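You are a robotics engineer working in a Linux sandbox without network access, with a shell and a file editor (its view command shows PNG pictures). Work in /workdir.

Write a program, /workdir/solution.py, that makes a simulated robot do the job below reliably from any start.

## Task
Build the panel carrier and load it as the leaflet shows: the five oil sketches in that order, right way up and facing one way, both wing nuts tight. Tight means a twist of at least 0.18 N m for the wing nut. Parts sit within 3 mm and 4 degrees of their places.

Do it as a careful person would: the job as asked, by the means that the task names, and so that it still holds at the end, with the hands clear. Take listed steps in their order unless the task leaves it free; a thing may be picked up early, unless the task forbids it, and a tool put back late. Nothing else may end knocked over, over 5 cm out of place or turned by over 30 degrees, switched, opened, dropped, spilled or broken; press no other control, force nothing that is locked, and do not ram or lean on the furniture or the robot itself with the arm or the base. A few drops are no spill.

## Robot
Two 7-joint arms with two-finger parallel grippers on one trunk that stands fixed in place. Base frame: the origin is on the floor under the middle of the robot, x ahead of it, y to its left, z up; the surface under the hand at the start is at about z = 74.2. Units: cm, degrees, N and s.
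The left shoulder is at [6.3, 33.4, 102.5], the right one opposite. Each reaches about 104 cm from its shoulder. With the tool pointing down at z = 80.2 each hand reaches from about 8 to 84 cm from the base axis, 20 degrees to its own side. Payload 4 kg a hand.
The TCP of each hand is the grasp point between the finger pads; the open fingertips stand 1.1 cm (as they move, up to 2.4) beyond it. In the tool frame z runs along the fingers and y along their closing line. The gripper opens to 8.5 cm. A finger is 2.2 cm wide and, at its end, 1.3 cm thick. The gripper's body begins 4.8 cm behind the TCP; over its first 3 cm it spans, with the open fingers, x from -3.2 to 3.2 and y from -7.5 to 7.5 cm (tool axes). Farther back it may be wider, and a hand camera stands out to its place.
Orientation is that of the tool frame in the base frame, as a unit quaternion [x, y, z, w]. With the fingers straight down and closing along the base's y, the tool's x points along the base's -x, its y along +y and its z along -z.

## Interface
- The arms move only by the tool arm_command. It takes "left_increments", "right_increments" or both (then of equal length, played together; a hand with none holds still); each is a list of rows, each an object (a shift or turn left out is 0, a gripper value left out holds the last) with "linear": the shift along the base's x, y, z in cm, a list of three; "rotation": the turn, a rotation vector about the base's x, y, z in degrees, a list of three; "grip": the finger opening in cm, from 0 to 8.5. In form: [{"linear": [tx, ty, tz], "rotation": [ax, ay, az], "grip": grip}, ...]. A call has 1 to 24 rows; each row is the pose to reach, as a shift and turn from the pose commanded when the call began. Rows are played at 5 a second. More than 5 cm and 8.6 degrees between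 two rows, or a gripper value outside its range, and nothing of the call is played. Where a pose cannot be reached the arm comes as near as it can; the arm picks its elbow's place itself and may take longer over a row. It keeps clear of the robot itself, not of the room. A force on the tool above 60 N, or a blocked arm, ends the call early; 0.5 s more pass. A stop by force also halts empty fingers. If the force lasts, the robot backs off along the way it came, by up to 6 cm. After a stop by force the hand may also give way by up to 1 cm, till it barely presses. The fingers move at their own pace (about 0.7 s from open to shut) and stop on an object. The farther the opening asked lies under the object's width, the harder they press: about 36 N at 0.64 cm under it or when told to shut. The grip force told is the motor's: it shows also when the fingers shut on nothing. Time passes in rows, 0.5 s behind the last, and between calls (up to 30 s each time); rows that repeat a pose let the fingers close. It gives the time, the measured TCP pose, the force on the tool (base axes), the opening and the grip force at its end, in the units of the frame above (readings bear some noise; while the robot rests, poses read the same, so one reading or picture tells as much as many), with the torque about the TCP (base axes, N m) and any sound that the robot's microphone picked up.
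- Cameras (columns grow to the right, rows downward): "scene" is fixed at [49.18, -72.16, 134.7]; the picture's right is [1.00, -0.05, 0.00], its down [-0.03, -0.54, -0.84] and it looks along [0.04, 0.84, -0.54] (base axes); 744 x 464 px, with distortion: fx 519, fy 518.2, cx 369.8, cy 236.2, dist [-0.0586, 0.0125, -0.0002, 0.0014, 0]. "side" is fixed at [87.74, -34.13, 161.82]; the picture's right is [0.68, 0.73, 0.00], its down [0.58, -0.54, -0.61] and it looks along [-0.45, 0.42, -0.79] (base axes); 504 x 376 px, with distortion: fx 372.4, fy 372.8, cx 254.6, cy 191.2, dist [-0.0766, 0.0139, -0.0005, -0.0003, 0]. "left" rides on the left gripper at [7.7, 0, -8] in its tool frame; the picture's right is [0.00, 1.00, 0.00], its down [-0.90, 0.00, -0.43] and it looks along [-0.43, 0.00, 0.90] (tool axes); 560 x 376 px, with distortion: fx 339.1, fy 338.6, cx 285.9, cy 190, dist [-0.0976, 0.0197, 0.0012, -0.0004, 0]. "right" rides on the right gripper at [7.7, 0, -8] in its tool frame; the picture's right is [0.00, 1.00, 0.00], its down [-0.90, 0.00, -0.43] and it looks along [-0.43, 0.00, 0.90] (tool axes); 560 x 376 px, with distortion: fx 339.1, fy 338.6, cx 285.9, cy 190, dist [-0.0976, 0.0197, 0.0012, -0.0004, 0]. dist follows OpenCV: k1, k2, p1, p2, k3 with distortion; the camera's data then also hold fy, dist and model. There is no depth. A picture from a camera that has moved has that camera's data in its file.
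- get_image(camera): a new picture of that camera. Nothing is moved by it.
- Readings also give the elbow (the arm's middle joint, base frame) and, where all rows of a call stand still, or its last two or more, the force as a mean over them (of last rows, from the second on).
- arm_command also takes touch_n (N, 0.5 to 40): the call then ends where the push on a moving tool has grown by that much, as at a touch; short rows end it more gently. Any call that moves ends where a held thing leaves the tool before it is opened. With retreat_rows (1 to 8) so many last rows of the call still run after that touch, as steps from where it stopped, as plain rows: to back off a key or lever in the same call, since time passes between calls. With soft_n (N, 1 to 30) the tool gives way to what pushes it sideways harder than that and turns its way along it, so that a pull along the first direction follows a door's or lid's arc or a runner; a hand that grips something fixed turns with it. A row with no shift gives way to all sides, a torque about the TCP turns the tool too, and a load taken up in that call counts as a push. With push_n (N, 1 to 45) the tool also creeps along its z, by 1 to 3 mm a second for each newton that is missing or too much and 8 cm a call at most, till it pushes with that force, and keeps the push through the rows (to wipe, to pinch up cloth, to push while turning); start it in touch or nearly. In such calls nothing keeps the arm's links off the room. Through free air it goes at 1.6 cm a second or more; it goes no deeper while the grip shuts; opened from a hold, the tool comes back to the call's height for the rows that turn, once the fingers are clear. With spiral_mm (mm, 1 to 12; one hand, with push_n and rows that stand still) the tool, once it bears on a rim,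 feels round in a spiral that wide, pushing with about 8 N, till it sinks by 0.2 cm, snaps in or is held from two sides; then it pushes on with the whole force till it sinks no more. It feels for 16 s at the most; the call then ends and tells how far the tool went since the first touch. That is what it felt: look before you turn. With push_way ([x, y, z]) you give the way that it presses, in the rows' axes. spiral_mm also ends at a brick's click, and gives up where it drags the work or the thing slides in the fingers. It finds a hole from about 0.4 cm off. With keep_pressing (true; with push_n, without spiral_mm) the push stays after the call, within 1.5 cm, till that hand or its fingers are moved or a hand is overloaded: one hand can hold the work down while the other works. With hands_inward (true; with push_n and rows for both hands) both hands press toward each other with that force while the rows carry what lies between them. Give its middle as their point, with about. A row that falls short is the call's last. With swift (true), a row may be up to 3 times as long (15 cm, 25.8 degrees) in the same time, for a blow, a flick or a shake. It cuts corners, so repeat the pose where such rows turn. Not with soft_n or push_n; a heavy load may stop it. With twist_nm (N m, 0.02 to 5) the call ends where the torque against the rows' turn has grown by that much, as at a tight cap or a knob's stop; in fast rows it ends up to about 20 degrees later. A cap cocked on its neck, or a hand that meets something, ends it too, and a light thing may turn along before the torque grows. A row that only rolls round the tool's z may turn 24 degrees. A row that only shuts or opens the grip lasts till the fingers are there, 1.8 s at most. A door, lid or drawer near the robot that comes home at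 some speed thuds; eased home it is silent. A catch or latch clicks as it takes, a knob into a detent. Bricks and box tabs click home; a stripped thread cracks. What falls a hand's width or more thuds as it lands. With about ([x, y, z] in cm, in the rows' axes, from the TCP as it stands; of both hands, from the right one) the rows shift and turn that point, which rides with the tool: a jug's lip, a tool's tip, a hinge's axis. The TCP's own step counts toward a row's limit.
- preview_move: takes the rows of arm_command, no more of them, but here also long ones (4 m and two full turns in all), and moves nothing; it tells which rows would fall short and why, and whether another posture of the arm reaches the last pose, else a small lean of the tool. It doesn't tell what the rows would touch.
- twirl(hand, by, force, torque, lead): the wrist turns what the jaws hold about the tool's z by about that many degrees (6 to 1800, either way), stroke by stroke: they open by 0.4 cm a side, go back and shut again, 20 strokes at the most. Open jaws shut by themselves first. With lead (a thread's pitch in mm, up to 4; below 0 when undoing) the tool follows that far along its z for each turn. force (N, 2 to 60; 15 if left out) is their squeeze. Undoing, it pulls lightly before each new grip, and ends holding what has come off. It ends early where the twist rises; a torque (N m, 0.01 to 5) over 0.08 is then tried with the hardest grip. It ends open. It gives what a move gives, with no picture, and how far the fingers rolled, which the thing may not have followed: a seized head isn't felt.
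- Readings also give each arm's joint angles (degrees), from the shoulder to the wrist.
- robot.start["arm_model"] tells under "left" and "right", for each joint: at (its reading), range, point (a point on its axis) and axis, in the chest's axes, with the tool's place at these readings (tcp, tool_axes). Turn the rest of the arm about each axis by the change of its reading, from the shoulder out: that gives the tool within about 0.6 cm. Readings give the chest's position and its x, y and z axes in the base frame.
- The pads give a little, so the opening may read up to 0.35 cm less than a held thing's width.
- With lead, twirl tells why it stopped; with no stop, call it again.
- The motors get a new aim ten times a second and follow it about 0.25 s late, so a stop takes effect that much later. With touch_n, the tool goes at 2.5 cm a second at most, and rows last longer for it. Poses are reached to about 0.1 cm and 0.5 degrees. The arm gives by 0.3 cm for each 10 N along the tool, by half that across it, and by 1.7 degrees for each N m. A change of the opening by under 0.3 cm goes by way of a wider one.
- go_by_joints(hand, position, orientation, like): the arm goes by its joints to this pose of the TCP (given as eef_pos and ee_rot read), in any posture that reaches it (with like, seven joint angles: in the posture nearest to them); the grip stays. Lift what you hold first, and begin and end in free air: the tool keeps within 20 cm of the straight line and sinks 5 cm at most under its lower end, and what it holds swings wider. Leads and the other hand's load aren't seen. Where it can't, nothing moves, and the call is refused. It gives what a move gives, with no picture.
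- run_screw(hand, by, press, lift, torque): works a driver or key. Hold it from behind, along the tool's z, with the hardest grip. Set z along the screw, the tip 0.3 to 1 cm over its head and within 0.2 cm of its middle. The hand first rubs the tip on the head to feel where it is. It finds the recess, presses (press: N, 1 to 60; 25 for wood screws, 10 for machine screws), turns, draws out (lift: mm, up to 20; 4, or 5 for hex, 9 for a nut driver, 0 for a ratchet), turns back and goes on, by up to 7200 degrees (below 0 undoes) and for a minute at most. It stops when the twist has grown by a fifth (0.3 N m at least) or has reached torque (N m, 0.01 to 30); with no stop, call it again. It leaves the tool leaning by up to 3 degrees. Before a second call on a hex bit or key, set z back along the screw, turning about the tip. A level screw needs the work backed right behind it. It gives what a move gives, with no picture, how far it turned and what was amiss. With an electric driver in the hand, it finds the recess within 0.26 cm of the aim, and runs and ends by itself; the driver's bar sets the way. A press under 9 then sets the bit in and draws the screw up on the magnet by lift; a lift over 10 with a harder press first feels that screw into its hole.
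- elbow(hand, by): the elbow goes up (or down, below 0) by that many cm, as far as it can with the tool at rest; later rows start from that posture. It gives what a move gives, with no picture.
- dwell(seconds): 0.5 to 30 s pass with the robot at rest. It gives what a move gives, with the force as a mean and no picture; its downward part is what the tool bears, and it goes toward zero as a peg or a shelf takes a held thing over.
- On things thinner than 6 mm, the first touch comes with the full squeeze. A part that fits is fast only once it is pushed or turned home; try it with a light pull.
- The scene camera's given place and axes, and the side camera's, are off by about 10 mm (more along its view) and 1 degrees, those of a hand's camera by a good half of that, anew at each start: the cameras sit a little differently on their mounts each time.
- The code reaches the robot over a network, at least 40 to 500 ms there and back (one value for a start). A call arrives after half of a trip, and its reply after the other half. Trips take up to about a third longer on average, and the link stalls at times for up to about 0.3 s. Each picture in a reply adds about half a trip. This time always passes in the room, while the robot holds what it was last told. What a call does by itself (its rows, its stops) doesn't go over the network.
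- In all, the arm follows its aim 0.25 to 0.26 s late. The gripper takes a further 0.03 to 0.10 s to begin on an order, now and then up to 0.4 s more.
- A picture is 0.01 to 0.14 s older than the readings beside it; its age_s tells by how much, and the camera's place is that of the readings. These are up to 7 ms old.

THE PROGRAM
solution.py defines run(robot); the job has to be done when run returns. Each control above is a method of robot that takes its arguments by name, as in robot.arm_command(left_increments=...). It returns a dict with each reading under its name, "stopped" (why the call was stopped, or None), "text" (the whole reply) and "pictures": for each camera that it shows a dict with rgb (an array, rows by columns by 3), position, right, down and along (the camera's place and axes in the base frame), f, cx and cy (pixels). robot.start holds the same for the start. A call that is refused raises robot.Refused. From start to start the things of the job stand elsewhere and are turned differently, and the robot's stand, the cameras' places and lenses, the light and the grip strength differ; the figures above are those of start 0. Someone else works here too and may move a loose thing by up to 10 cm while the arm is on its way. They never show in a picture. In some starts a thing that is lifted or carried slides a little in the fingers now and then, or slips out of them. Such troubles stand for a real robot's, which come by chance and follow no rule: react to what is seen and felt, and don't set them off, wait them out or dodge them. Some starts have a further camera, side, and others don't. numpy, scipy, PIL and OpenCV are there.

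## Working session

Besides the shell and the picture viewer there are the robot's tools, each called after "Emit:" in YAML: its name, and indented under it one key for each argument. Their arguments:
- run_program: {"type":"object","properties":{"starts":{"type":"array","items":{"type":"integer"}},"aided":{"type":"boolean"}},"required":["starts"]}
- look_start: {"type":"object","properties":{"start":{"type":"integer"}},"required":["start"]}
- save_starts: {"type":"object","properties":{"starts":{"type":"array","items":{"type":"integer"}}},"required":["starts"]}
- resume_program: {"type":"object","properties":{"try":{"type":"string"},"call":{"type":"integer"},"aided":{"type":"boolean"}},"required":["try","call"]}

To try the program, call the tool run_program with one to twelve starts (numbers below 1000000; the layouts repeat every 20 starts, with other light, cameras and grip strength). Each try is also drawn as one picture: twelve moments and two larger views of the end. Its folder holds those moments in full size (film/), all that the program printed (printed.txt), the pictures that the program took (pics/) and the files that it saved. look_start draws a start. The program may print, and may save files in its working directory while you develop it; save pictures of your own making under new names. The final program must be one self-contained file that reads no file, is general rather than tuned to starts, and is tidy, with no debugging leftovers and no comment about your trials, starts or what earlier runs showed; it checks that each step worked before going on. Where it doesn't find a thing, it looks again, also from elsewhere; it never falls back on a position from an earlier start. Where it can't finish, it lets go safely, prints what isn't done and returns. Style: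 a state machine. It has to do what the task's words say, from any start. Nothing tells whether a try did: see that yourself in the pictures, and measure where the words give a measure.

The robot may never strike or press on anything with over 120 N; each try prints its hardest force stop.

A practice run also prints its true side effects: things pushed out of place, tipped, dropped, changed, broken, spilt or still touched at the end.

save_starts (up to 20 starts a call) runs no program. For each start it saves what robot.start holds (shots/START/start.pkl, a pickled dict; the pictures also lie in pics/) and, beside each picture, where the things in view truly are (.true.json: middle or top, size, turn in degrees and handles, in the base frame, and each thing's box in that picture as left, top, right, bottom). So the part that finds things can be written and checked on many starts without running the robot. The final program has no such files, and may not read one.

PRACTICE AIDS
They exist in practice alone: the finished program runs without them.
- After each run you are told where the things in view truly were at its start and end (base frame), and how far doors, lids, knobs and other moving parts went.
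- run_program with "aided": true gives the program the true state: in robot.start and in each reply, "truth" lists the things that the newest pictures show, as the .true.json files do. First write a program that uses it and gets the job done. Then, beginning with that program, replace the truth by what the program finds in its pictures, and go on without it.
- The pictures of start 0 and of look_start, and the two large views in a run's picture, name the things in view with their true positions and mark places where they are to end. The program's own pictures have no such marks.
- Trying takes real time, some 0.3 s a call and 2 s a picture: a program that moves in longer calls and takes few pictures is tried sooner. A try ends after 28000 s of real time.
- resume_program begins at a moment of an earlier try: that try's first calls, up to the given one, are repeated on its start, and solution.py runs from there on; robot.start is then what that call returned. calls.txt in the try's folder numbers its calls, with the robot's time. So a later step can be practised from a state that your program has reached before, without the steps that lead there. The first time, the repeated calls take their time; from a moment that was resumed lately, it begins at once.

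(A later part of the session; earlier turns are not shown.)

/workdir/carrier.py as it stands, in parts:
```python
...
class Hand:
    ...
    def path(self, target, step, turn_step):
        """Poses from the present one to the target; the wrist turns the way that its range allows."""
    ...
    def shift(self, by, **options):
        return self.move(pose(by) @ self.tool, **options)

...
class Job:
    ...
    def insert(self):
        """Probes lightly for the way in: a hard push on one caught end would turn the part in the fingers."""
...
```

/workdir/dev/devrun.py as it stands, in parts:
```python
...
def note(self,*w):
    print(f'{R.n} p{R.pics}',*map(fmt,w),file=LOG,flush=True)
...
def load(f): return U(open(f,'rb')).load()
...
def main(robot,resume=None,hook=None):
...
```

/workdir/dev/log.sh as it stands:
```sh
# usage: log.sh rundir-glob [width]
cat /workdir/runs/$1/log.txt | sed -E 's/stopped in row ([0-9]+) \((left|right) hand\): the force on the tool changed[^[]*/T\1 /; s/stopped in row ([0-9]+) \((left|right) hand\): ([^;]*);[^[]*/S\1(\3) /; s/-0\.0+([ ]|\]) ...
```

```bash
cd /workdir; sh dev/log.sh 019_start2 150 | grep -v -E 'align|loose' | sed -n '6,90p'
```

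```text
30 p14 transfer board right [30.67 4.66 74.17 | 0 0.0 -152.9] [-8.22 0 1.20 | 0 0.0 -90.0] [0 0 9.77 | 0 180.0 0] 0.02
30 p14 == pick t=58 real=201
38 p16 gripped 2.39 23.70 [0 0.14 -0.01 | -0.1 0 0.1]
40 p17 held [0.01 0.05 0.01 | -0.1 0.1 0.1] 0.71 0.67
40 p17 == carry t=107 real=232
43 p18 still 0.49 0.14 wide [0.09 -0.01 -0.63 | 0 -0.4 0] 0.84 0.78
43 p18 SLID
43 p18 carrier [0.01 -0.02 -0.06 | 0 -0.1 0] 0.77 0.93
47 p19 still 0.73 0.66 wide [0.02 0 -0.02 | 0 0 0] 0.72 0.66
47 p19 carrier [0.02 0.01 0 | 0 0 0.0] 0.79 0.91
47 p19 == insert t=116 real=247
49 p19 lower None [0.04 0.04 11.87 | 0.2 0 0] [ 0.1 -0.3 -2.9] [-0.01  0.02  0.01]
49 p19 == seat t=120 real=251
51 p19 lower T16 [0.06 0.09 0.07 | 0.2 0.1 0] [ 1.1  0.3 -0.1] [0.02 0.   0.  ]
51 p19 == release t=128 real=261
53 p19 == check t=132 real=264
54 p20 carrier [0.02 -0.06 0 | 0 0.1 0.2] 0.85 0.91
54 p20 check board [-0.32 0.05 0.24 | 0.3 1.2 -0.2] 0.85 0.89
54 p20 == choose t=132 real=266
54 p20 transfer board right [30.93 15.96 74.16 | 0 0.0 4.0] [8.22 0 1.20 | 0 0.0 90.0] [0.00 0 9.77 | -180.0 0 0.0] 0.09
54 p20 == pick t=132 real=267
61 p22 gripped 2.40 23.90 [0.04 0.06 0.01 | 0.2 -0.2 0.2]
63 p23 held [-0.16 -0.09 -0.04 | 0 0.1 0] 0.35 0.04
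63 p23 == carry t=147 real=282
66 p24 still 0.14 0.04 wide [0.36 0 -0.20 | 0 -2.1 0] 0.32 0.28
66 p24 carrier [-0.10 0 0.04 | 0 -0.1 -0.4] 0.90 0.89
70 p25 still 0.10 0.06 wide [-0.66 0.01 -0.34 | 0 6.1 0] 0.23 0.36
70 p25 SLID
70 p25 carrier [-0.01 -0.01 0 | 0 0.0 -0.1] 0.50 0.51
70 p25 == insert t=156 real=297
73 p25 lower None [0.05 -0.02 11.84 | -0.1 -0.2 0.2] [ 0.2 -0.4 -2. ] [ 0.01 -0.05 -0.03]
73 p25 == seat t=162 real=304
75 p25 lower T9 [0.07 -0.16 2.93 | -0.4 0.1 0.1] [-0.1 -0.6 -0.1] [ 0.03 -0.01 -0.04]
77 p25 lower T3 [0.11 0.06 2.90 | 0.3 -0.1 0.1] [ 0.4  0.3 -2.4] [0.   0.01 0.02]
79 p25 lower T2 [-0.09 0.01 2.88 | 0 0.2 0.2] [-0.8 -0.6 -2.4] [ 0.    0.02 -0.02]
81 p25 lower T3 [0.01 0.02 2.87 | -0.4 0.1 -0.4] [-0.1  0.5 -2.1] [-0.04  0.    0.02]
83 p25 lower T3 [0.04 0.06 2.83 | 0.3 -0.1 0.1] [ 0.5  0.3 -0.6] [-0.01  0.01  0.01]
85 p25 lower T2 [-0.05 0 2.79 | 0.3 -0.1 0.1] [-0.5 -0.4 -2. ] [ 0.    0.01 -0.01]
87 p25 lower T3 [-0.02 -0.08 2.78 | -0.4 0.1 0.1] [-0.6 -0.1 -1. ] [-0.02  0.    0.  ]
87 p25 SETBACK seat the board did not go home
87 p25 == recover t=182 real=337
88 p25 == carry t=183 real=339
90 p26 still 0.24 0.43 wide [-0.02 0.01 -0.80 | 0 -0.5 0] 0.43 0.45
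90 p26 carrier [0.27 -0.19 -0.03 | 0 0 -1.0] 0.18 0.20
90 p26 SETBACK carry the carrier is not where it was
90 p26 == recover t=185 real=343
90 p26 == search t=185 real=343
98 p30 == carry t=198 real=377
101 p31 still 0.11 0.17 wide [-1.53 0 -0.77 | 0 7.4 0] 0.41 0.35
101 p31 carrier [-0.03 -0.01 0.01 | 0 0 0.1] 0.87 0.86
104 p32 still 0.10 0.06 wide [-1.41 0 -0.30 | 0 7.4 0] 0.42 0.39
104 p32 SLID
104 p32 carrier [0.00 0 0 | 0 0 0] 0.50 0.57
104 p32 == insert t=217 real=405
108 p32 lower None [0.01 -0.01 11.95 | 0 0.1 0] [-0.6  0.5 -1.8] [0.   0.01 0.  ]
108 p32 == seat t=224 real=416
110 p32 lower T10 [0.08 0.05 2.44 | 0.1 0.1 0] [-0.2  1.2 -1.3] [ 0.03 -0.01  0.02]
112 p32 lower T3 [0.02 -0.02 2.41 | 0 0.1 0] [ 0.6 -1.1 -1.5] [0.02 0.02 0.01]
114 p32 lower T3 [-0.03 -0.06 2.39 | 0 0.1 0] [-0.5 -0.3 -1.4] [ 0.01  0.02 -0.02]
116 p32 lower T2 [0.00 0 2.42 | -0.5 0 -0.1] [ 1.1 -0.2 -0.6] [-0.01  0.02 -0.03]
118 p32 lower T2 [0.10 -0.03 2.40 | 0.2 -0.4 -0.1] [-1.9 -0.9 -1.1] [-0.03 -0.02 -0.03]
120 p32 lower T3 [-0.11 0.06 2.40 | 0.1 0.1 0] [-0.1 -0.1 -1.2] [-0.02 -0.01  0.03]
122 p32 lower T2 [-0.03 -0.06 2.39 | 0.1 0.1 0] [ 0.2 -0.9 -0.3] [ 0.01 -0.01  0.01]
122 p32 SETBACK seat the board did not go home
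122 p32 == recover t=244 real=445
123 p32 == carry t=246 real=447
125 p33 still 0.21 0.23 wide [-1.40 0 -0.35 | 0 8.1 0] 0.36 0.31
125 p33 carrier [0.38 0.28 0 | 0 0.0 1.2] 0.19 0.12
125 p33 SETBACK carry the carrier is not where it was
125 p33 == recover t=247 real=452
125 p33 == search t=247 real=452
133 p37 == carry t=260 real=486
135 p37 SETBACK carry the board left the fingers
135 p37 == recover t=274 real=502
136 p37 == search t=275 real=503
144 p41 search board [30.94 15.89 74.15 | 0 0.0 4.1] None
144 p41 == survey t=289 real=523
173 p55 found (base [40.75 -3.95 74.20 | 0 0 34.3]) (stand [43.11 -30.96 74.15 | 0 0.0 -73.7]) (board None) (board [33.96 -8.58 75.41 | 0 0 -55.7]) (h
173 p55 SETBACK survey not found: board
173 p55 == recover t=339 real=604
173 p55 SETBACK recover 8.52 is not a number from 0 to 8.5
173 p55 == recover t=339 real=604
173 p55 SETBACK recover 8.52 is not a number from 0 to 8.5
173 p55 == recover t=339 real=604
173 p55 SETBACK recover 8.52 is not a number from 0 to 8.5
```

View /workdir/runs/019_start6/film.png

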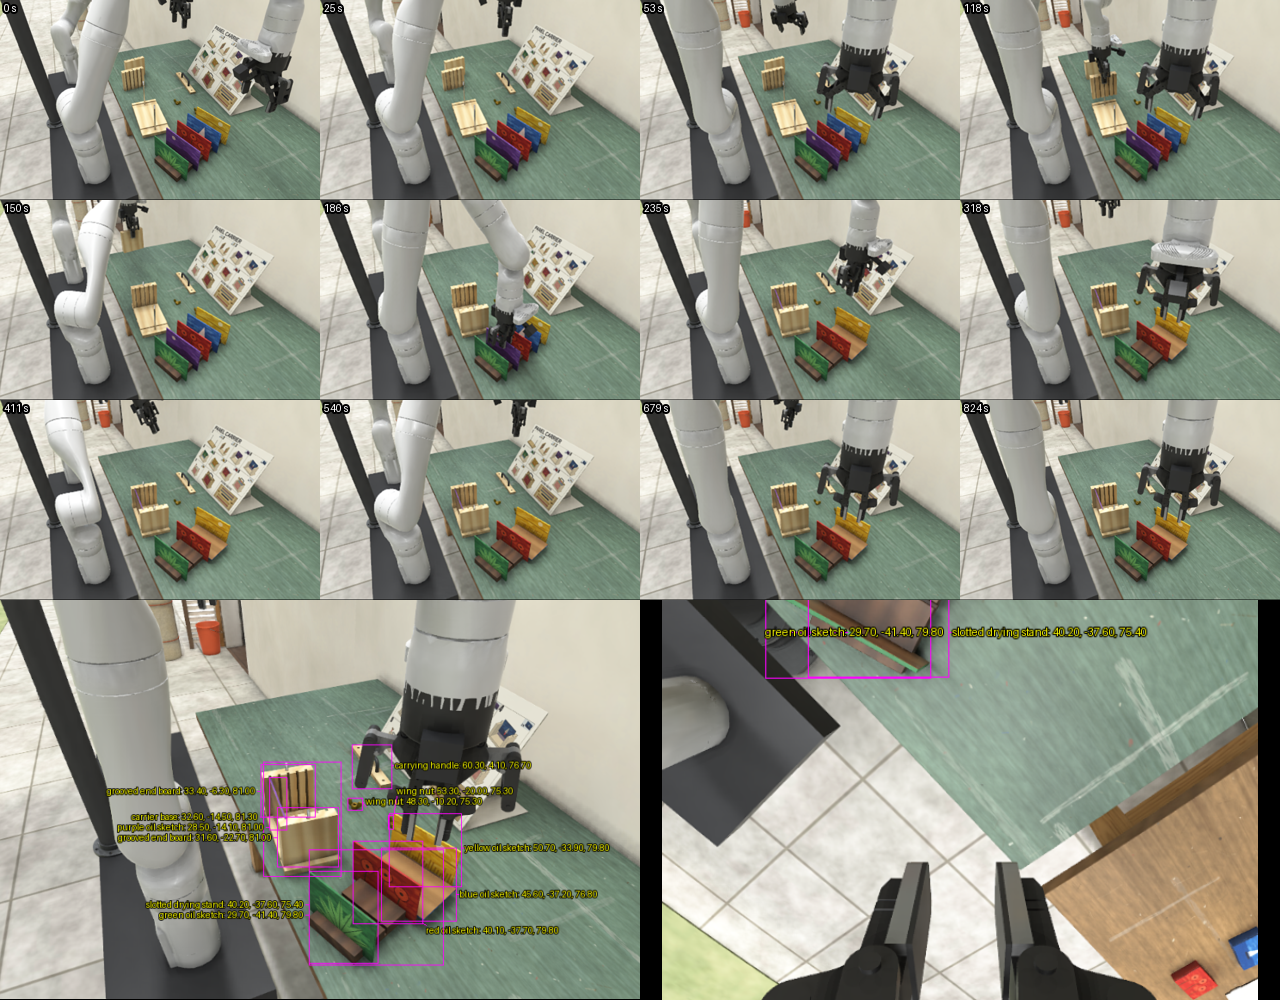

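```bash
cd /workdir; sh dev/log.sh 019_start6 150 | grep -v -E 'align|loose' | sed -n '30,62p'; sed -n '104,116p' runs/019_start6/calls.txt | cut -c1-260; for s in 1 3 4 5 6; do echo start $s; sh dev/log.sh 019_start$s 150 | grep -E 'held|still' | awk '{ if ($3=="held") printf "\n%s H %s/%s", $1,$(NF-1),$NF; else printf " | %s/%s w(%s %s %s) %s/%s", $4,$5,$7,$9,$12,$(NF-1),$NF}'; echo; done
```

```text
69 p24 carrier [0.11 -0.03 0.01 | 0 0 -0.4] 0.83 0.92
72 p25 still 0.84 0.94 wide [-0.02 0 0 | 0 0.1 0] 0.85 0.94
72 p25 carrier [-0.02 -0.01 0.03 | 0 0 0.2] 0.81 0.94
72 p25 == insert t=157 real=287
76 p25 lower None [-0.12 -0.08 11.95 | 0.2 0.2 -0.1] [-0.1  0.6 -0.7] [-0.03 -0.01  0.  ]
76 p25 == seat t=163 real=295
78 p25 lower T16 [-0.15 -0.02 0.07 | 0.3 0.2 -0.1] [-0.4  0.5  0.9] [-0.04  0.01 -0.01]
78 p25 == release t=171 real=307
80 p25 == check t=175 real=310
81 p26 carrier [-0.03 0.08 -0.01 | 0 0 -0.4] 0.79 0.72
81 p26 check board [-0.07 0 0.05 | 0.1 0.4 0.4] 0.87 0.93
81 p26 == choose t=175 real=311
81 p26 transfer purple right [34.79 -39.49 74.79 | 0.1 -0.1 -70.2] [0.00 4.00 1.70 | 0 0.0 0] [1.50 0 10.78 | -180.0 0 0.0] 0.99
81 p26 == pick t=175 real=312
89 p28 gripped 0.41 39.00 [-0.05 0.03 -0.14 | 0.3 0.2 0.1]
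91 p29 held [-0.01 -0.02 0 | 0 0.1 0] 0.71 0.40
91 p29 == carry t=189 real=331
94 p30 still 0.52 0.43 wide [-0.04 0 -0.03 | 0 0.1 0] 0.78 0.40
94 p30 carrier [-0.04 -0.03 -0.01 | 0 0 0] 0.84 0.80
97 p31 still 0.66 0.41 wide [-0.02 0 -0.07 | 0 -0.1 0] 0.65 0.39
97 p31 carrier [0.01 -0.01 0.02 | 0 0 0] 0.80 0.72
97 p31 == insert t=199 real=349
101 p31 lower None [0.04 -0.03 9.49 | 0 -0.1 0] [ 0.1 -0.5 -0.1] [-0.02  0.03  0.  ]
101 p31 == seat t=206 real=358
103 p31 lower T13 [-0.06 0.04 0.03 | -0.1 -0.1 0] [ 1.4 -0.1  0.3] [-0.07  0.04 -0.03]
103 p31 == release t=212 real=369
105 p31 == check t=215 real=372
106 p32 carrier [-0.01 -0.01 -0.02 | 0 0 0.1] 0.75 0.77
106 p32 check purple [-0.08 0.12 -0.19 | 0.1 0 0.0] 0.93 0.88
106 p32 == choose t=215 real=373
106 p32 transfer blue right [45.35 -35.73 74.78 | 0.1 -0.1 -70.2] [0.00 2.00 1.70 | 0 0.0 0] [1.50 0 10.78 | -180.0 0 0.0] 0.08
106 p32 == pick t=215 real=374
114 p34 gripped 0.41 39.00 [-0.11 -0.14 -0.04 | 0 -0.1 0.1]
104 213.3 s arm_command
105 215.3 s arm_command
106 215.3 s get_image
107 217.6 s arm_command
108 222.6 s arm_command
109 222.7 s get_image
110 226.6 s arm_command
111 226.7 s get_image
112 227.7 s arm_command
113 229.5 s arm_command
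114 230.8 s arm_command
115 232.2 s arm_command
116 232.3 s get_image
start 1

39 H 0.79/0.82 | 0.87/0.90 w([-0.01 0 0.0) 0.88/0.90 | 0.71/0.60 w([0.00 -0.02 0.0) 0.71/0.60
66 H 0.72/0.79 | 0.88/0.80 w([-0.02 -0.01 0.1) 0.88/0.80 | 0.82/0.89 w([-0.02 -0.01 0.0) 0.83/0.89
94 H 0.91/0.61 | 0.88/0.52 w([-0.02 0.02 0.2) 0.88/0.53 | 0.88/0.49 w([-0.03 0 0.1) 0.87/0.49
119 H 0.92/0.64 | 0.92/0.70 w([-0.03 0.02 0.0) 0.93/0.69 | 0.88/0.53 w([0.02 0.02 -0.3) 0.93/0.73
144 H 0.83/0.45 | 0.84/0.54 w([0.04 0.02 -0.3) 0.88/0.58 | 0.72/0.32 w([0.08 0.02 -0.4) 0.83/0.48
169 H 0.87/0.77 | 0.67/0.09 w([0 0.04 -0.1) 0.83/0.66 | 0.86/0.62 w([0 -0.01 0.1) 0.85/0.53
194 H 0.85/0.55 | 0.91/0.62 w([-0.02 0.01 0.1) 0.90/0.62 | 0.91/0.65 w([-0.02 -0.01 0.1) 0.91/0.65
227 H 0.44/0.21 | 0.37/0.19 w([-0.08 0.16 -0.7) 0.39/0.22 | 0.42/0.26 w([0.02 0.14 -0.7) 0.41/0.26
256 H 0.73/0.42 | 0.61/0.36 w([-0.05 0.13 -3.9) 0.77/0.72 | 0.70/0.56 w([-0.11 0.21 -0.7) 0.69/0.67
378 H 0.53/0.38 | 0.58/0.44 w([0.08 -0.03 -2.1) 0.60/0.45 | 0.47/0.31 w([-0.05 -0.01 0.7) 0.50/0.43
start 3

39 H 0.64/0.78 | 0.65/0.61 w([0.01 0.01 0) 0.65/0.61 | 0.62/0.52 w([0.04 0.02 -0.2) 0.63/0.52
66 H 0.95/0.92 | 0.91/0.82 w([0 0 0) 0.91/0.82 | 0.89/0.79 w([-0.01 -0.01 0) 0.89/0.79
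90 H 0.91/0.68 | 0.72/0.54 w([-0.01 0 0.1) 0.85/0.42 | 0.58/0.19 w([-0.03 -0.01 0.1) 0.85/0.47
113 H 0.93/0.68 | 0.85/0.48 w([0.03 -0.02 -0.2) 0.87/0.59 | 0.87/0.52 w([-0.03 -0.02 0.1) 0.89/0.55
137 H 0.80/0.40 | 0.71/0.47 w([0.02 -0.03 -0.2) 0.81/0.47 | 0.76/0.32 w([-0.03 -0.03 0.1) 0.77/0.32
160 H 0.93/0.81 | 0.99/0.95 w([-1.66 0.33 9.2) 0.98/0.97 | 0.94/0.88 w([0.05 0.02 -0.2) 0.94/0.88
185 H 0.90/0.63 | 0.90/0.58 w([0.03 -0.02 -0.2) 0.89/0.59 | 0.92/0.66 w([0.02 -0.06 -0.2) 0.91/0.67
212 H 0.47/0.32 | 0.40/0.23 w([0.01 0.18 -2.1) 0.44/0.31 | 0.44/0.37 w([0 -0.07 0.2) 0.45/0.37
251 H 0.71/0.42 | 0.65/0.42 w([-0.06 0.16 -2.5) 0.72/0.62 | 0.50/0.22 w([0.02 0.15 -4.6) 0.55/0.44
364 H 0.64/0.61 | 0.58/0.42 w([0.10 -0.20 8.6) 0.71/0.60
386 H 0.59/0.35 | 0.55/0.27 w([0.04 0.18 3.7) 0.64/0.60 | 0.43/0.40 w([0.02 0.05 -0.4) 0.46/0.47
start 4

39 H 0.92/0.92 | 0.73/0.58 w([-0.01 0 0.1) 0.76/0.65 | 0.74/0.60 w([-0.01 0.01 0.1) 0.76/0.66
66 H 0.80/0.82 | 0.76/0.85 w([0.02 -0.02 -0.1) 0.77/0.84 | 0.84/0.86 w([0.02 -0.02 -0.1) 0.85/0.87
92 H 0.76/0.54 | 0.65/0.61 w([0.06 -0.11 -0.3) 0.75/0.71 | 0.74/0.70 w([0.11 -0.08 -0.5) 0.85/0.63
117 H 0.95/0.73 | 0.75/0.82 w([1.90 0.54 -10.8) 0.97/0.93 | 0.84/0.78 w([0.04 0.03 -0.3) 0.85/0.79
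147 H 0.81/0.47 | 0.61/0.61 w([0.03 -0.08 -0.1) 0.67/0.66 | 0.72/0.49 w([-0.23 -0.12 1.2) 0.70/0.70
171 H 0.79/0.72 | 0.97/0.97 w([-0.01 -0.04 0.1) 0.97/0.97 | 0.99/1.00 w([-0.04 0.02 0.3) 0.98/1.00
195 H 0.94/0.72 | 0.88/0.88 w([1.67 0.48 -9.5) 0.96/0.91 | 0.91/0.83 w([-0.01 0.07 0) 0.91/0.83
222 H 0.45/0.15 | 0.43/0.19 w([-0.01 0.02 -0.3) 0.45/0.20 | 0.41/0.15 w([0.14 0.18 -1.4) 0.43/0.22
249 H 0.66/0.37 | 0.58/0.22 w([0.04 -0.02 -2.5) 0.79/0.72 | 0.60/0.54 w([-0.04 0.01 0.9) 0.62/0.52
365 H 0.62/0.40 | 0.72/0.53 w([0.02 0.02 -2.7) 0.75/0.75 | 0.64/0.42 w([0.03 0.01 -2.5) 0.75/0.67
start 5

39 H 0.90/0.91 | 0.93/0.91 w([-0.01 0 0.0) 0.93/0.91 | 0.95/0.96 w([-0.01 0 0.0) 0.95/0.96
66 H 0.84/0.78 | 0.87/0.84 w([0.01 -0.01 0.0) 0.87/0.84 | 0.85/0.76 w([0.01 -0.02 0.0) 0.84/0.76
94 H 0.85/0.60 | 0.80/0.56 w([0.01 -0.10 0.0) 0.81/0.59 | 0.61/0.50 w([0.01 -0.16 0.1) 0.63/0.50
118 H 0.89/0.61 | 0.83/0.37 w([-0.01 -0.12 0.3) 0.82/0.45 | 0.75/0.53 w([0.04 -0.13 -0.1) 0.77/0.56
145 H 0.76/0.40 | 0.40/0.01 w([-0.56 -0.31 3.7) 0.71/0.42 | 0.32/0.05 w([-0.99 -0.29 5.0) 0.32/0.46 | 0.15/0 w([0.67 -0.03 -2.5) 0.56/0.35 | 0.48/0.03 w([-0.74 -0.29 5.3) 0.46/0.40 | 0.31/0 w([0.77 0.14 -5.2) 0.57/0.40 | 0.57/0.21 w([-0.01 -0.12 0.2) 0.59/0.22
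237 H 0.89/0.73 | 0.64/0 w([-0.50 -0.12 3.0) 0.80/0.60 | 0.89/0.49 w([-0.01 -0.13 0) 0.90/0.59 | 0.62/0.08 w([-0.26 -0.12 1.5) 0.74/0.60 | 0.52/0.06 w([-0.36 -0.15 3.4) 0.71/0.48 | 0.47/0 w([-1.50 -0.21 7.7) 0.74/0.49 | 0.69/0.58 w([-0.03 -0.23 0.5) 0.78/0.58 | 0.30/0.06 w([0.18 -0.14 -0.8) 0.43/0.63 | 0.75/0.74 w([0 -0.18 0.4) 0.82/0.75 | 0.58/0.07 w([0.16 -0.14 -0.5) 0.78/0.58 | 0.79/0.55 w([-0.01 -0.17 0.4) 0.88/0.63 | 0.69/0.28 w([0.10 -0.08 -0.4) 0.76/0.48 | 0.83/0.33 w([0.09 -0.06 -0.4) 0.92/0.66 | 0.64/0 w([0.66 0.06 -3.6) 0.86/0.53 | 0.92/0.62 w([-0.02 -0.01 0) 0.91/0.63 | 0.84/0.51 w([0.09 0.04 -1.4) 0.86/0.57 | 0.89/0.49 w([0.02 0.04 -0.4) 0.90/0.57
469 H 0.85/0.59 | 0.88/0.53 w([0.02 -0.11 0.1) 0.88/0.54 | 0.85/0.53 w([0.00 -0.14 0.2) 0.84/0.53
496 H 0.48/0.32 | 0.38/0.18 w([0.01 0.17 -0.8) 0.39/0.19 | 0.43/0.31 w([0.12 0.10 -0.6) 0.44/0.32
523 H 0.66/0.38 | 0.57/0.38 w([0.04 -0.04 -3.4) 0.63/0.53 | 0.55/0.23 w([0.02 -0.04 -3.4) 0.72/0.59 | S4(it/sank w(bears or from) 0.89/4.56]
657 H 0.50/0.26 | 0.60/0.34 w([0.00 0.06 4.0) 0.61/0.55 | 0.36/0.22 w([-0.15 -0.02 5.0) 0.56/0.56
start 6

39 H 0.65/0.76 | 0.69/0.97 w([0.03 -0.03 -0.1) 0.70/0.97 | 0.74/0.91 w([0.01 0 0) 0.75/0.91
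66 H 0.69/0.78 | 0.78/0.97 w([-0.01 0.01 0.1) 0.82/0.97 | 0.84/0.94 w([-0.02 0 0.1) 0.85/0.94
91 H 0.71/0.40 | 0.52/0.43 w([-0.04 -0.03 0.1) 0.78/0.40 | 0.66/0.41 w([-0.02 -0.07 -0.1) 0.65/0.39
116 H 0.87/0.52
```

```bash
cd /workdir; cat dev/truth.py; ls shots/1 shots/1/pics; python -c "
import json;d=json.load(open([f for f in __import__('glob').glob('shots/1/pics/*scene*.true.json')][0]));print(json.dumps(d)[:1500])"; sed -n '116,122p' runs/019_start6/calls.txt; sh dev/log.sh 019_start6 150 | sed -n '80,92p'; ls runs/019_start6/film
```

```text
import json, glob
def truth(i):
    out=[]
    for f in sorted(glob.glob(f'/workdir/shots/{i}/pics/*.true.json')):
        for t in json.load(open(f))['things']:
            if not any(o['name']==t['name'] and o['centre']==t['centre'] for o in out): out.append(t)
    return out
if __name__=='__main__':
    for i in range(20):
        T=sorted(truth(i),key=lambda t:t['name'])
        sh={'carrier base':'BASE','carrying handle':'H','grooved end board':'E','wing nut':'N','slotted drying stand':'ST'}
        print(i,' '.join(f"{sh.get(t['name'],t['name'][:3])}({t['centre'][0]:.0f},{t['centre'][1]:.0f},{t['yaw']:.0f})" for t in T if 'sketch' not in t['name']), '|', [ (t['name'][0],t['yaw']) for t in sorted([t for t in T if 'sketch' in t['name']],key=lambda t:t['centre'][0])], {t['foot_top_z'][0] for t in T})
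    print({(t['name'],tuple(t['size'])) for i in range(20) for t in truth(i)})
shots/1:
pics
start.pkl

shots/1/pics:
000_left.json
000_left.png
000_left.true.json
000_right.json
000_right.png
000_right.true.json
000_scene.json
000_scene.png
000_scene.true.json
000_side.json
000_side.png
000_side.true.json
{"time_s": 0.0, "things": [{"name": "carrier base", "centre": [45.4, -1.4, 81.3], "size": [21.6, 11.6, 14.1], "yaw": -64.0, "tilt": 0, "foot_top_z": [74.2, 88.3], "box": [264, 180, 384, 283]}, {"name": "grooved end board", "centre": [36.0, 27.0, 79.6], "size": [2.4, 11.2, 10.9], "yaw": 64.0, "tilt": 0, "foot_top_z": [74.2, 85.1], "box": [427, 258, 502, 321]}, {"name": "grooved end board", "centre": [36.7, 36.2, 79.6], "size": [2.4, 11.2, 10.9], "yaw": -109.0, "tilt": 0, "foot_top_z": [74.2, 85.1], "box": [463, 288, 543, 361]}, {"name": "purple oil sketch", "centre": [44.6, -23.6, 79.8], "size": [15.0, 0.4, 10.0], "yaw": -99.0, "tilt": 0, "foot_top_z": [74.8, 84.8], "box": [254, 143, 284, 213]}, {"name": "blue oil sketch", "centre": [55.7, -25.4, 79.8], "size": [15.0, 0.4, 10.0], "yaw": -99.0, "tilt": 0, "foot_top_z": [74.8, 84.8], "box": [206, 155, 236, 229]}, {"name": "green oil sketch", "centre": [39.1, -22.8, 79.8], "size": [15.0, 0.4, 10.0], "yaw": -99.0, "tilt": 0, "foot_top_z": [74.8, 84.8], "box": [277, 137, 309, 205]}, {"name": "yellow oil sketch", "centre": [61.2, -26.2, 79.8], "size": [15.0, 0.4, 10.0], "yaw": -99.0, "tilt": 0, "foot_top_z": [74.8, 84.8], "box": [181, 162, 210, 237]}, {"name": "red oil sketch", "centre": [50.2, -24.5, 79.8], "size": [15.0, 0.4, 10.0], "yaw": -99.0, "tilt": 0, "foot_top_z": [74.8, 84.8], "box": [230, 149, 261, 221]}, {"name": "carrying handle", "centre": [52.5, 31.5, 76.7], "size": [20.8, 3.0, 5.1], "yaw": -90.0, "tilt": 0, "foot_top
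116 232.3 s get_image
117 233.7 s arm_command
118 235.1 s arm_command
119 237.2 s arm_command
120 237.3 s get_image
121 240.3 s arm_command
122 240.3 s get_image
109 p33 loose blue [0 0 0 | -0.1 0 0.1] 0.90 0.84
111 p34 loose blue [0.00 0.03 0 | 0.1 0 0] 0.83 0.58
111 p34 loose blue [-0.01 -0.01 0 | 0 0 0.0] 0.86 0.74
114 p34 gripped 0.41 39.00 [-0.11 -0.14 -0.04 | 0 -0.1 0.1]
116 p35 held [-0.03 -0.02 0.01 | 0 0.2 0] 0.87 0.52
116 p35 == carry t=232 real=394
117 p35 SETBACK carry the blue left the fingers
117 p35 == recover t=234 real=396
118 p35 == search t=235 real=398
126 p39 == survey t=246 real=413
155 p53 found (base [32.42 -14.46 74.28 | 0 -0.1 83.8]) (stand [39.92 -37.71 74.18 | 0 0.0 -70.0]) (board [31.53 -22.63 75.47 | 0 -0.1 -6.2]) (board [
155 p53 SETBACK survey not found: green, blue
155 p53 == recover t=290 real=494
00_0s.png
01_25s.png
02_53s.png
03_118s.png
04_150s.png
05_186s.png
06_235s.png
07_318s.png
08_411s.png
09_540s.png
10_679s.png
11_824s.png
```

```bash
cd /workdir; sh dev/log.sh 019_start5 130 | grep -v -E 'align|loose|==|carrier' | sed -n '27,75p'
```

```text
101 p31 still 0.61 0.50 wide [0.01 0 -0.16 | 0 0.1 0] 0.63 0.50
103 p31 lower None [0.05 -0.03 9.39 | -0.1 0.2 -0.3] [ 0.6  0.4 -0.2] [ 0.02 -0.02 -0.01]
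105 p31 lower T13 [0.10 -0.11 0.12 | 0.1 0.1 -0.1] [0.4 1.2 0.6] [ 0.   -0.08  0.09]
108 p32 check purple [0.14 -0.10 -0.20 | 0 0 -0.1] 0.91 0.82
108 p32 transfer blue right [58.93 -22.82 74.73 | 0.2 -0.2 -91.1] [0.00 2.00 1.70 | 0 0.0 0] [-1.50 0 10.78 | 0 180.0 0] 0.20
116 p34 gripped 0.41 37.20 [-0.28 0.02 0.09 | 0.1 0.1 -0.2]
118 p35 held [-0.05 -0.01 -0.01 | 0 0.2 0] 0.89 0.61
121 p36 still 0.83 0.37 wide [-0.01 0 -0.12 | 0 0.3 0] 0.82 0.45
124 p37 still 0.75 0.53 wide [0.04 0 -0.13 | 0 -0.1 0] 0.77 0.56
127 p37 lower T3 [0.11 0.04 10.46 | -0.1 -0.2 0.1] [ 0.7 -0.2 -0.1] [-0.03 -0.01 -0.03]
130 p37 lower None [0.06 -0.03 9.37 | 0.4 -0.2 0] [-0.5  0.1 -0.4] [0.04 0.02 0.03]
132 p37 lower T13 [0.08 0.04 0.12 | 0.4 0 -0.1] [0.  0.1 1. ] [0.15 0.08 0.  ]
135 p38 check blue [0.11 -0.01 -0.06 | 0 0 0.2] 0.85 0.74
135 p38 transfer green right [42.11 -22.48 74.71 | 0 0 -91.2] [0.00 0 1.70 | 0 0.0 0] [-1.50 0 10.78 | 0 180.0 0] 0.16
143 p40 gripped 0.40 37.10 [0.07 -0.06 0.20 | -0.2 -0.2 -0.4]
145 p41 held [-0.01 -0.01 -0.02 | 0 0.2 0] 0.76 0.40
148 p42 still 0.40 0.01 wide [-0.56 0 -0.31 | 0 3.7 0] 0.71 0.42
148 p42 SLID
152 p43 still 0.32 0.05 wide [-0.99 0 -0.29 | 0 5.0 0] 0.32 0.46
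152 p43 SLID
156 p43 lower T8 [-0.06 0.01 10.06 | 0.2 -0.1 -0.2] [-0.5  2.6 -0.3] [ 0.19  0.08 -0.01]
159 p43 lower T6 [0.19 0.02 10.26 | -0.5 -0.6 -0.1] [ 0.5 -0.5  1. ] [-0.07 -0.03  0.01]
162 p43 lower T6 [0.04 0.13 10.30 | 0.2 -0.4 0.4] [-0.5 -0.1  0.1] [-0.12 -0.04 -0.01]
164 p43 lower T5 [0.03 -0.10 10.34 | -0.3 0.2 -0.1] [-0.7 -1.   0.6] [-0.01 -0.02 -0.03]
167 p43 lower T5 [0.03 0.18 10.31 | 0.2 0.1 -0.2] [ 0.   0.4 -0.2] [-0.05 -0.04 -0.03]
169 p43 lower T5 [0.05 -0.11 10.27 | -0.2 -0.5 0.2] [ 0.4 -0.2  0.1] [-0.04 -0.07  0.03]
172 p43 lower T6 [0.01 0.14 10.30 | 0.4 -0.4 0.7] [0.1 0.  0.9] [-0.03 -0.02  0.03]
175 p43 lower T5 [0.10 -0.02 10.30 | 0.1 -0.1 -0.6] [ 0.2  0.6 -0.4] [-0.05 -0.07  0.  ]
178 p43 lower T4 [0.16 0.12 10.30 | 0.1 -0.2 -0.1] [-0.7  0.2 -0.9] [0.07 0.02 0.  ]
181 p43 lower T6 [-0.05 -0.14 10.26 | -0.4 -0.3 0.4] [ 0.  -0.1  1. ] [-0.01 -0.02 -0.02]
184 p43 lower T5 [-0.05 0.17 10.24 | 0 -0.3 -0.1] [-0.6  0.2  0.4] [-0.1  -0.04  0.  ]
187 p43 lower T6 [0.05 -0.11 10.25 | 0 -0.3 -0.1] [-1.1  0.1  0.1] [-0.05 -0.04  0.01]
187 p43 SETBACK insert the green did not go in
190 p44 still 0.15 0 wide [0.67 0 -0.03 | 0 -2.5 0] 0.56 0.35
190 p44 SLID
194 p45 still 0.48 0.03 wide [-0.74 0 -0.29 | 0 5.3 0] 0.46 0.40
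194 p45 SLID
198 p45 lower T11 [0.08 0.10 9.61 | 0.4 0.2 -0.1] [0.8 1.1 0. ] [ 0.02 -0.03  0.02]
199 p45 lower T2 [0.05 0.11 9.57 | 0.4 0.2 -0.1] [ 0.1 -0.1  0. ] [-0.04  0.   -0.04]
201 p45 lower T3 [-0.16 0.01 9.54 | 0.4 0.3 0] [-0.6  0.4 -1. ] [ 0.06 -0.01  0.02]
203 p45 lower T3 [-0.14 -0.03 9.37 | -0.3 0.3 0.1] [-0.7  2.9  0.6] [0.18 0.09 0.03]
205 p45 lower T3 [0.05 0.05 9.49 | 0.1 -0.3 -0.1] [-1.2  2.6  0.1] [ 0.21  0.16 -0.01]
207 p45 lower T3 [0.07 0.06 9.47 | -0.2 -0.3 0.1] [-0.3  0.9  0.4] [ 0.1   0.08 -0.03]
209 p45 lower T2 [0.01 -0.04 9.50 | 0 0.1 -0.3] [-0.6  0.6 -0.2] [0.11 0.01 0.02]
211 p45 lower T3 [0.01 0 9.46 | -0.1 -0.1 0.2] [-1.6  2.5  0.9] [ 0.19  0.1  -0.04]
211 p45 SETBACK seat the green did not go home
214 p46 still 0.31 0 wide [0.77 -0.01 0.14 | 0 -5.2 0] 0.57 0.40
214 p46 SLID
218 p47 still 0.57 0.21 wide [-0.01 0 -0.12 | 0 0.2 0] 0.59 0.22
```

```bash
cd /workdir; ls runs/019_start6/s01[01]*; cat > solution.py <<'EOF'
import sys
sys.path.insert(0,'/workdir/dev')
import devrun
from carrier import *
def hook(job,state):
    h=job.transfer.hand; n=h.name
    for k in range(12):
        st=h.shift((0,0,1.2),rest=0)
        r=job.robot.get_image(camera='scene')
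        T=[(t['centre'],t['tilt'],t['foot_top_z']) for t in r.get('truth',[]) if 'blue' in t['name']] if isinstance(r.get('truth'),list) else str(r.get('truth'))[:200]
        job.note(k,st,h.tool,h.opening,h.reading[n+'_grasp_force'],h.force,h.reading['t'],T)
        if st or h.opening<0.1: job.note(h.reading['text']); break
def run(robot):
    devrun.main(robot,'/workdir/runs/019_start6/s0116_carry.pkl',hook)
EOF
nohup sh -c 'for i in 1 2 3 4 5 6; do sleep 20; top -b -n1 | head -12 | tail -6; done' > /tmp/top.txt 2>&1 &
```

```text
runs/019_start6/s0101_seat.pkl
runs/019_start6/s0103_release.pkl
runs/019_start6/s0105_check.pkl
runs/019_start6/s0106_choose.pkl
runs/019_start6/s0106_pick.pkl
runs/019_start6/s0116_carry.pkl
runs/019_start6/s0117_recover.pkl
runs/019_start6/s0118_search.pkl
```

Emit:
resume_program:
  try: "019_start6"
  call: 116
  aided: true

```text
start 6: the program ran to its end; ended at 234 s after 4 calls; force stops 0; side effects: none; picture: runs/020_start6/film.png
truly, at the start (base frame, cm): carrier base middle [32.6, -14.5, 81.3], turned -96.0 degrees; grooved end board middle [33.8, 11.5, 79.6], turned 92.0 degrees; grooved end board middle [38.2, 22.1, 79.6], turned -84.0 degrees; purple oil sketch middle [34.9, -39.5, 79.8], turned -70.0 degrees; blue oil sketch middle [45.5, -35.8, 79.8], turned -70.0 degrees; green oil sketch middle [29.7, -41.4, 79.8], turned -70.0 degrees; yellow oil sketch middle [50.7, -33.9, 79.8], turned -70.0 degrees; red oil sketch middle [40.2, -37.6, 79.8], turned -70.0 degrees; carrying handle middle [60.3, 4.1, 76.7], turned -96.0 degrees; wing nut middle [48.3, -10.2, 75.3], turned 124.0 degrees; wing nut middle [53.3, -20.0, 75.3], turned -76.0 degrees; slotted drying stand middle [40.2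, -37.6, 75.4], turned -70.0 degrees; leaflet middle [76.0, -7.2, 87.5], turned -92.0 degrees
truly, at the end (base frame, cm): carrier base middle [32.6, -14.5, 81.3], turned -96.0 degrees; grooved end board middle [33.4, -6.3, 81.0], turned 84.0 degrees; grooved end board middle [31.6, -22.7, 81.0], turned -96.0 degrees; purple oil sketch middle [28.5, -14.0, 81.0], turned 84.0 degrees; blue oil sketch middle [45.5, -35.9, 79.8], turned -70.0 degrees; green oil sketch middle [29.7, -41.4, 79.8], turned -70.0 degrees; yellow oil sketch middle [50.7, -33.9, 79.8], turned -70.0 degrees; red oil sketch middle [40.2, -37.6, 79.8], turned -70.0 degrees; carrying handle middle [60.3, 4.1, 76.7], turned -96.0 degrees; wing nut middle [48.3, -10.2, 75.3], turned 124.0 degrees; wing nut middle [53.3, -20.0, 75.3], turned -76.0 degrees; slotted drying stand middle [40.2, -37.6, 75.4], turned -70.0 degrees; leaflet middle [76.0, -7.2, 87.5], turned -92.0 degrees
```

```bash
cd /workdir; cut -c1-700 runs/020_start6/log.txt; cat /tmp/top.txt | head -8
```

```text
116 p0 resume diff [-0.05 0.00 0.09 | -0.1 -0.1 0.0]
116 p0 resume diff [-0.02 0.05 0.01 | 0.1 -0.1 0.0]
118 p1 0 None [45.76 -37.06 89.23 | -146.9 103.4 0.2] 0.49 0.00 [-0.1 -0.4 -0.5] 232.20 [([45.6, -35.9, 79.8], 1, [74.8, 84.8])]
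120 p2 1 stopped in row 1 (right hand): the held thing left the tool; the commanded pose is now the measured one [45.89 -37.15 90.34 | -146.9 103.4 0.2] 0.00 34.70 [-0.6  0.5 -0.5] 233.40 [([45.5, -35.9, 79.8], 0, [74.8, 84.8])]
120 p2 t: 233.4
left_eef_pos: [31.88, 55.08, 110.14]
left_ee_rot: [0.706, 0.708, -0.002, -0.001]
left_ft_force: [-0.1, 0.9, -1.0]
left_wrist_torque: [-0.02, 0.01, -0.01]
left_width: 4.23
left_grasp_force: 0.1
left_joint angles: [-0.1, 3.8, 44.0, 93.3, -2.5, 84.2, -45.7]
left_elbow: [9.02, 33.56, 144.39]
right_eef_pos: [45.97, -37.17, 90.34]
right_ee_rot: [0.818, -0.576, -0.001, -0.002]
right_ft_force: [-0.6, 0.5, -0.5]
right_wrist_torque: [0.0, 0.0, -0.01]
right_width: 0.0
right_grasp_force: 34.7
right_joint angles: [13.3, 23.4, 26.6, 108.1, -13.4, 51.6, -50.5]
right_elbow: [22.5, -29.62, 140.8]
right joints allow a turn about the tool's z of: [180.0, -310.0]
chest position: [0.01, 0.0, 102.47]
chest axes: [[1.0, 0.0, 0.0], [0.0, 1.0, 0.0], [0.0, 0.0, 1.0]]
stopped in row 1 (right hand): the held thing left the tool; the commanded pose is now the measured one
120 p2 == end t=233 real=170
  PID USER      PR  NI    VIRT    RES    SHR S  %CPU  %MEM     TIME+ COMMAND
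 4023 agent     20   0    8484   5600   3344 R   4.9   0.1   0:00.01 top
    1 root      10 -10   62312  11368   9188 S   0.0   0.3   0:24.90 process_a+
    2 root      20   0       0      0      0 S   0.0   0.0   0:00.01 kthreadd
    3 root      20   0       0      0      0 S   0.0   0.0   0:00.00 pool_work+
    4 root       0 -20       0      0      0 I   0.0   0.0   0:00.00 kworker/R+
  PID USER      PR  NI    VIRT    RES    SHR S  %CPU  %MEM     TIME+ COMMAND
  434 root      20   0   20380  14652   5540 S   4.9   0.4   1:14.57 python3.13
```

```bash
cd /workdir; sh dev/log.sh 019_start3 170 | grep -B14 -A22 'SETBACK' | grep -v -E 'align|step'; echo; sh dev/log.sh 019_start5 150 | grep -B12 -A4 'SETBACK straddle'
```

```text
218 p61 == insert t=440 real=631
220 p61 lower T9 [-0.05 0.11 1.48 | -0.1 -0.1 0.2] [-0.9 -1.1 -0.6] [-0.03 -0.02  0.01]
220 p61 == seat t=446 real=638
221 p61 lower T6 [-0.05 0.11 0.11 | -0.1 0.1 0.1] [-0.9 -0.3  0.9] [-0.1  -0.04 -0.04]
221 p61 == release t=447 real=642
223 p61 == check t=452 real=648
224 p62 carrier [0.01 -0.06 0.01 | 0 0.0 0.1] 0.74 0.74
224 p62 check handle [-0.03 -0.01 0.03 | -0.2 -0.7 0] 0.78 0.48
224 p62 == choose t=452 real=650
224 p62 transfer nut right [59.35 -7.02 74.20 | 0 0 158.3] [-8.62 0 13.16 | 0 0.0 20.0] [0 0 3.73 | 0 180.0 0] 0.63
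224 p62 == pick t=452 real=651
228 p63 loose nut [0.08 0 0.01 | 0 0.0 -0.7] 0.84 0.76
230 p64 loose nut [0.14 0.32 0 | 0 0 0.0] 0 0.01
230 p64 SETBACK pick the nut is not where it was
230 p64 == recover t=471 real=669
232 p64 == search t=474 real=672
240 p68 search nut [59.28 -6.99 74.21 | 0 0.0 157.7] [64.58 -6.50 74.20 | 0 0.0 150.5]
240 p68 == choose t=488 real=686
240 p68 transfer nut right [64.58 -6.50 74.20 | 0 0.0 150.5] [-8.62 0 13.16 | 0 0.0 20.0] [0 0 3.73 | 0 180.0 0] 1.10
240 p68 == pick t=488 real=687
244 p69 loose nut [0.05 0.03 0 | 0 0 0.1] 0.84 0.77
246 p70 loose nut [0.05 -0.01 0 | 0 0 0] 0.68 0.40
246 p70 loose nut [-0.02 0 0.00 | 0 0.0 0] 0.75 0.56
249 p70 gripped 0.40 19.90 [0.04 0.05 -0.02 | 0 0 -0.1]
251 p71 held [-0.04 0.01 0 | 0 0 0] 0.71 0.42
251 p71 == carry t=510 real=709
255 p72 still 0.65 0.42 wide [-0.06 0 0.16 | 0 -2.5 0] 0.72 0.62
255 p72 carrier [0.08 0.01 -0.02 | 0 0 -0.1] 0.76 0.69
258 p73 still 0.50 0.22 wide [0.02 0 0.15 | 0 -4.6 0] 0.55 0.44
258 p73 carrier [-0.01 0 0.01 | 0 0 0] 0.74 0.66
258 p73 == start_nut t=524 real=731
261 p73 lower T4 [-0.05 0.06 0.81 | -0.1 -0.1 0] [-1.2  1.4 -0.2] [ 0.   -0.03  0.  ]
262 p73 spiral None [-0.06 0.06 0.77 | -0.3 -0.2 -0.9] [-0.9   0.42  4.79]
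263 p73 turned None [-0.24 0.06 0.71 | -0.2 1.2 180.0] [-1.  -1.6  3.7] [-0.04  0.02  0.  ]

530 p85 SLID
530 p85 carrier [0 0 0.01 | 0 0 0] 0.62 0.54
530 p85 == start_nut t=792 real=1351
531 p85 align [0.07 0.01 -0.04 | 0.1 0.1 0] None
532 p85 align [0.07 0.01 -0.03 | 0.1 0 0] None
533 p85 align [-0.01 0.09 -0.02 | 0.1 0 0] None
534 p85 lower T4 [-0.03 0.01 0.76 | 0.1 0 0] [-0.2  0.6  1. ] [-0.01 -0.01  0.  ]
535 p85 spiral S4(it sank and bears again, or is held from two sides) [-0.46 -0.44 0.68 | -0.5 -0.4 0.5] [-0.34  0.89  4.56]
536 p85 turned None [-0.39 -0.52 0.66 | -10.4 -0.6 -179.2] [-0.5  4.2  4.9] [0.01 0.05 0.03]
537 p85 pull T4 [-0.37 -0.53 0.66 | -10.2 -0.6 -179.4] [-0.1  1.1  0.2]
538 p85 == straddle t=813 real=1413
542 p86 carrier [-0.02 -0.12 -0.08 | 0 0.1 -0.9] 0.24 0.16
542 p86 SETBACK straddle the carrier is not where it was
542 p86 == recover t=820 real=1422
544 p86 == search t=823 real=1424
552 p90 == choose t=834 real=1469
552 p90 == straddle t=834 real=1469
```

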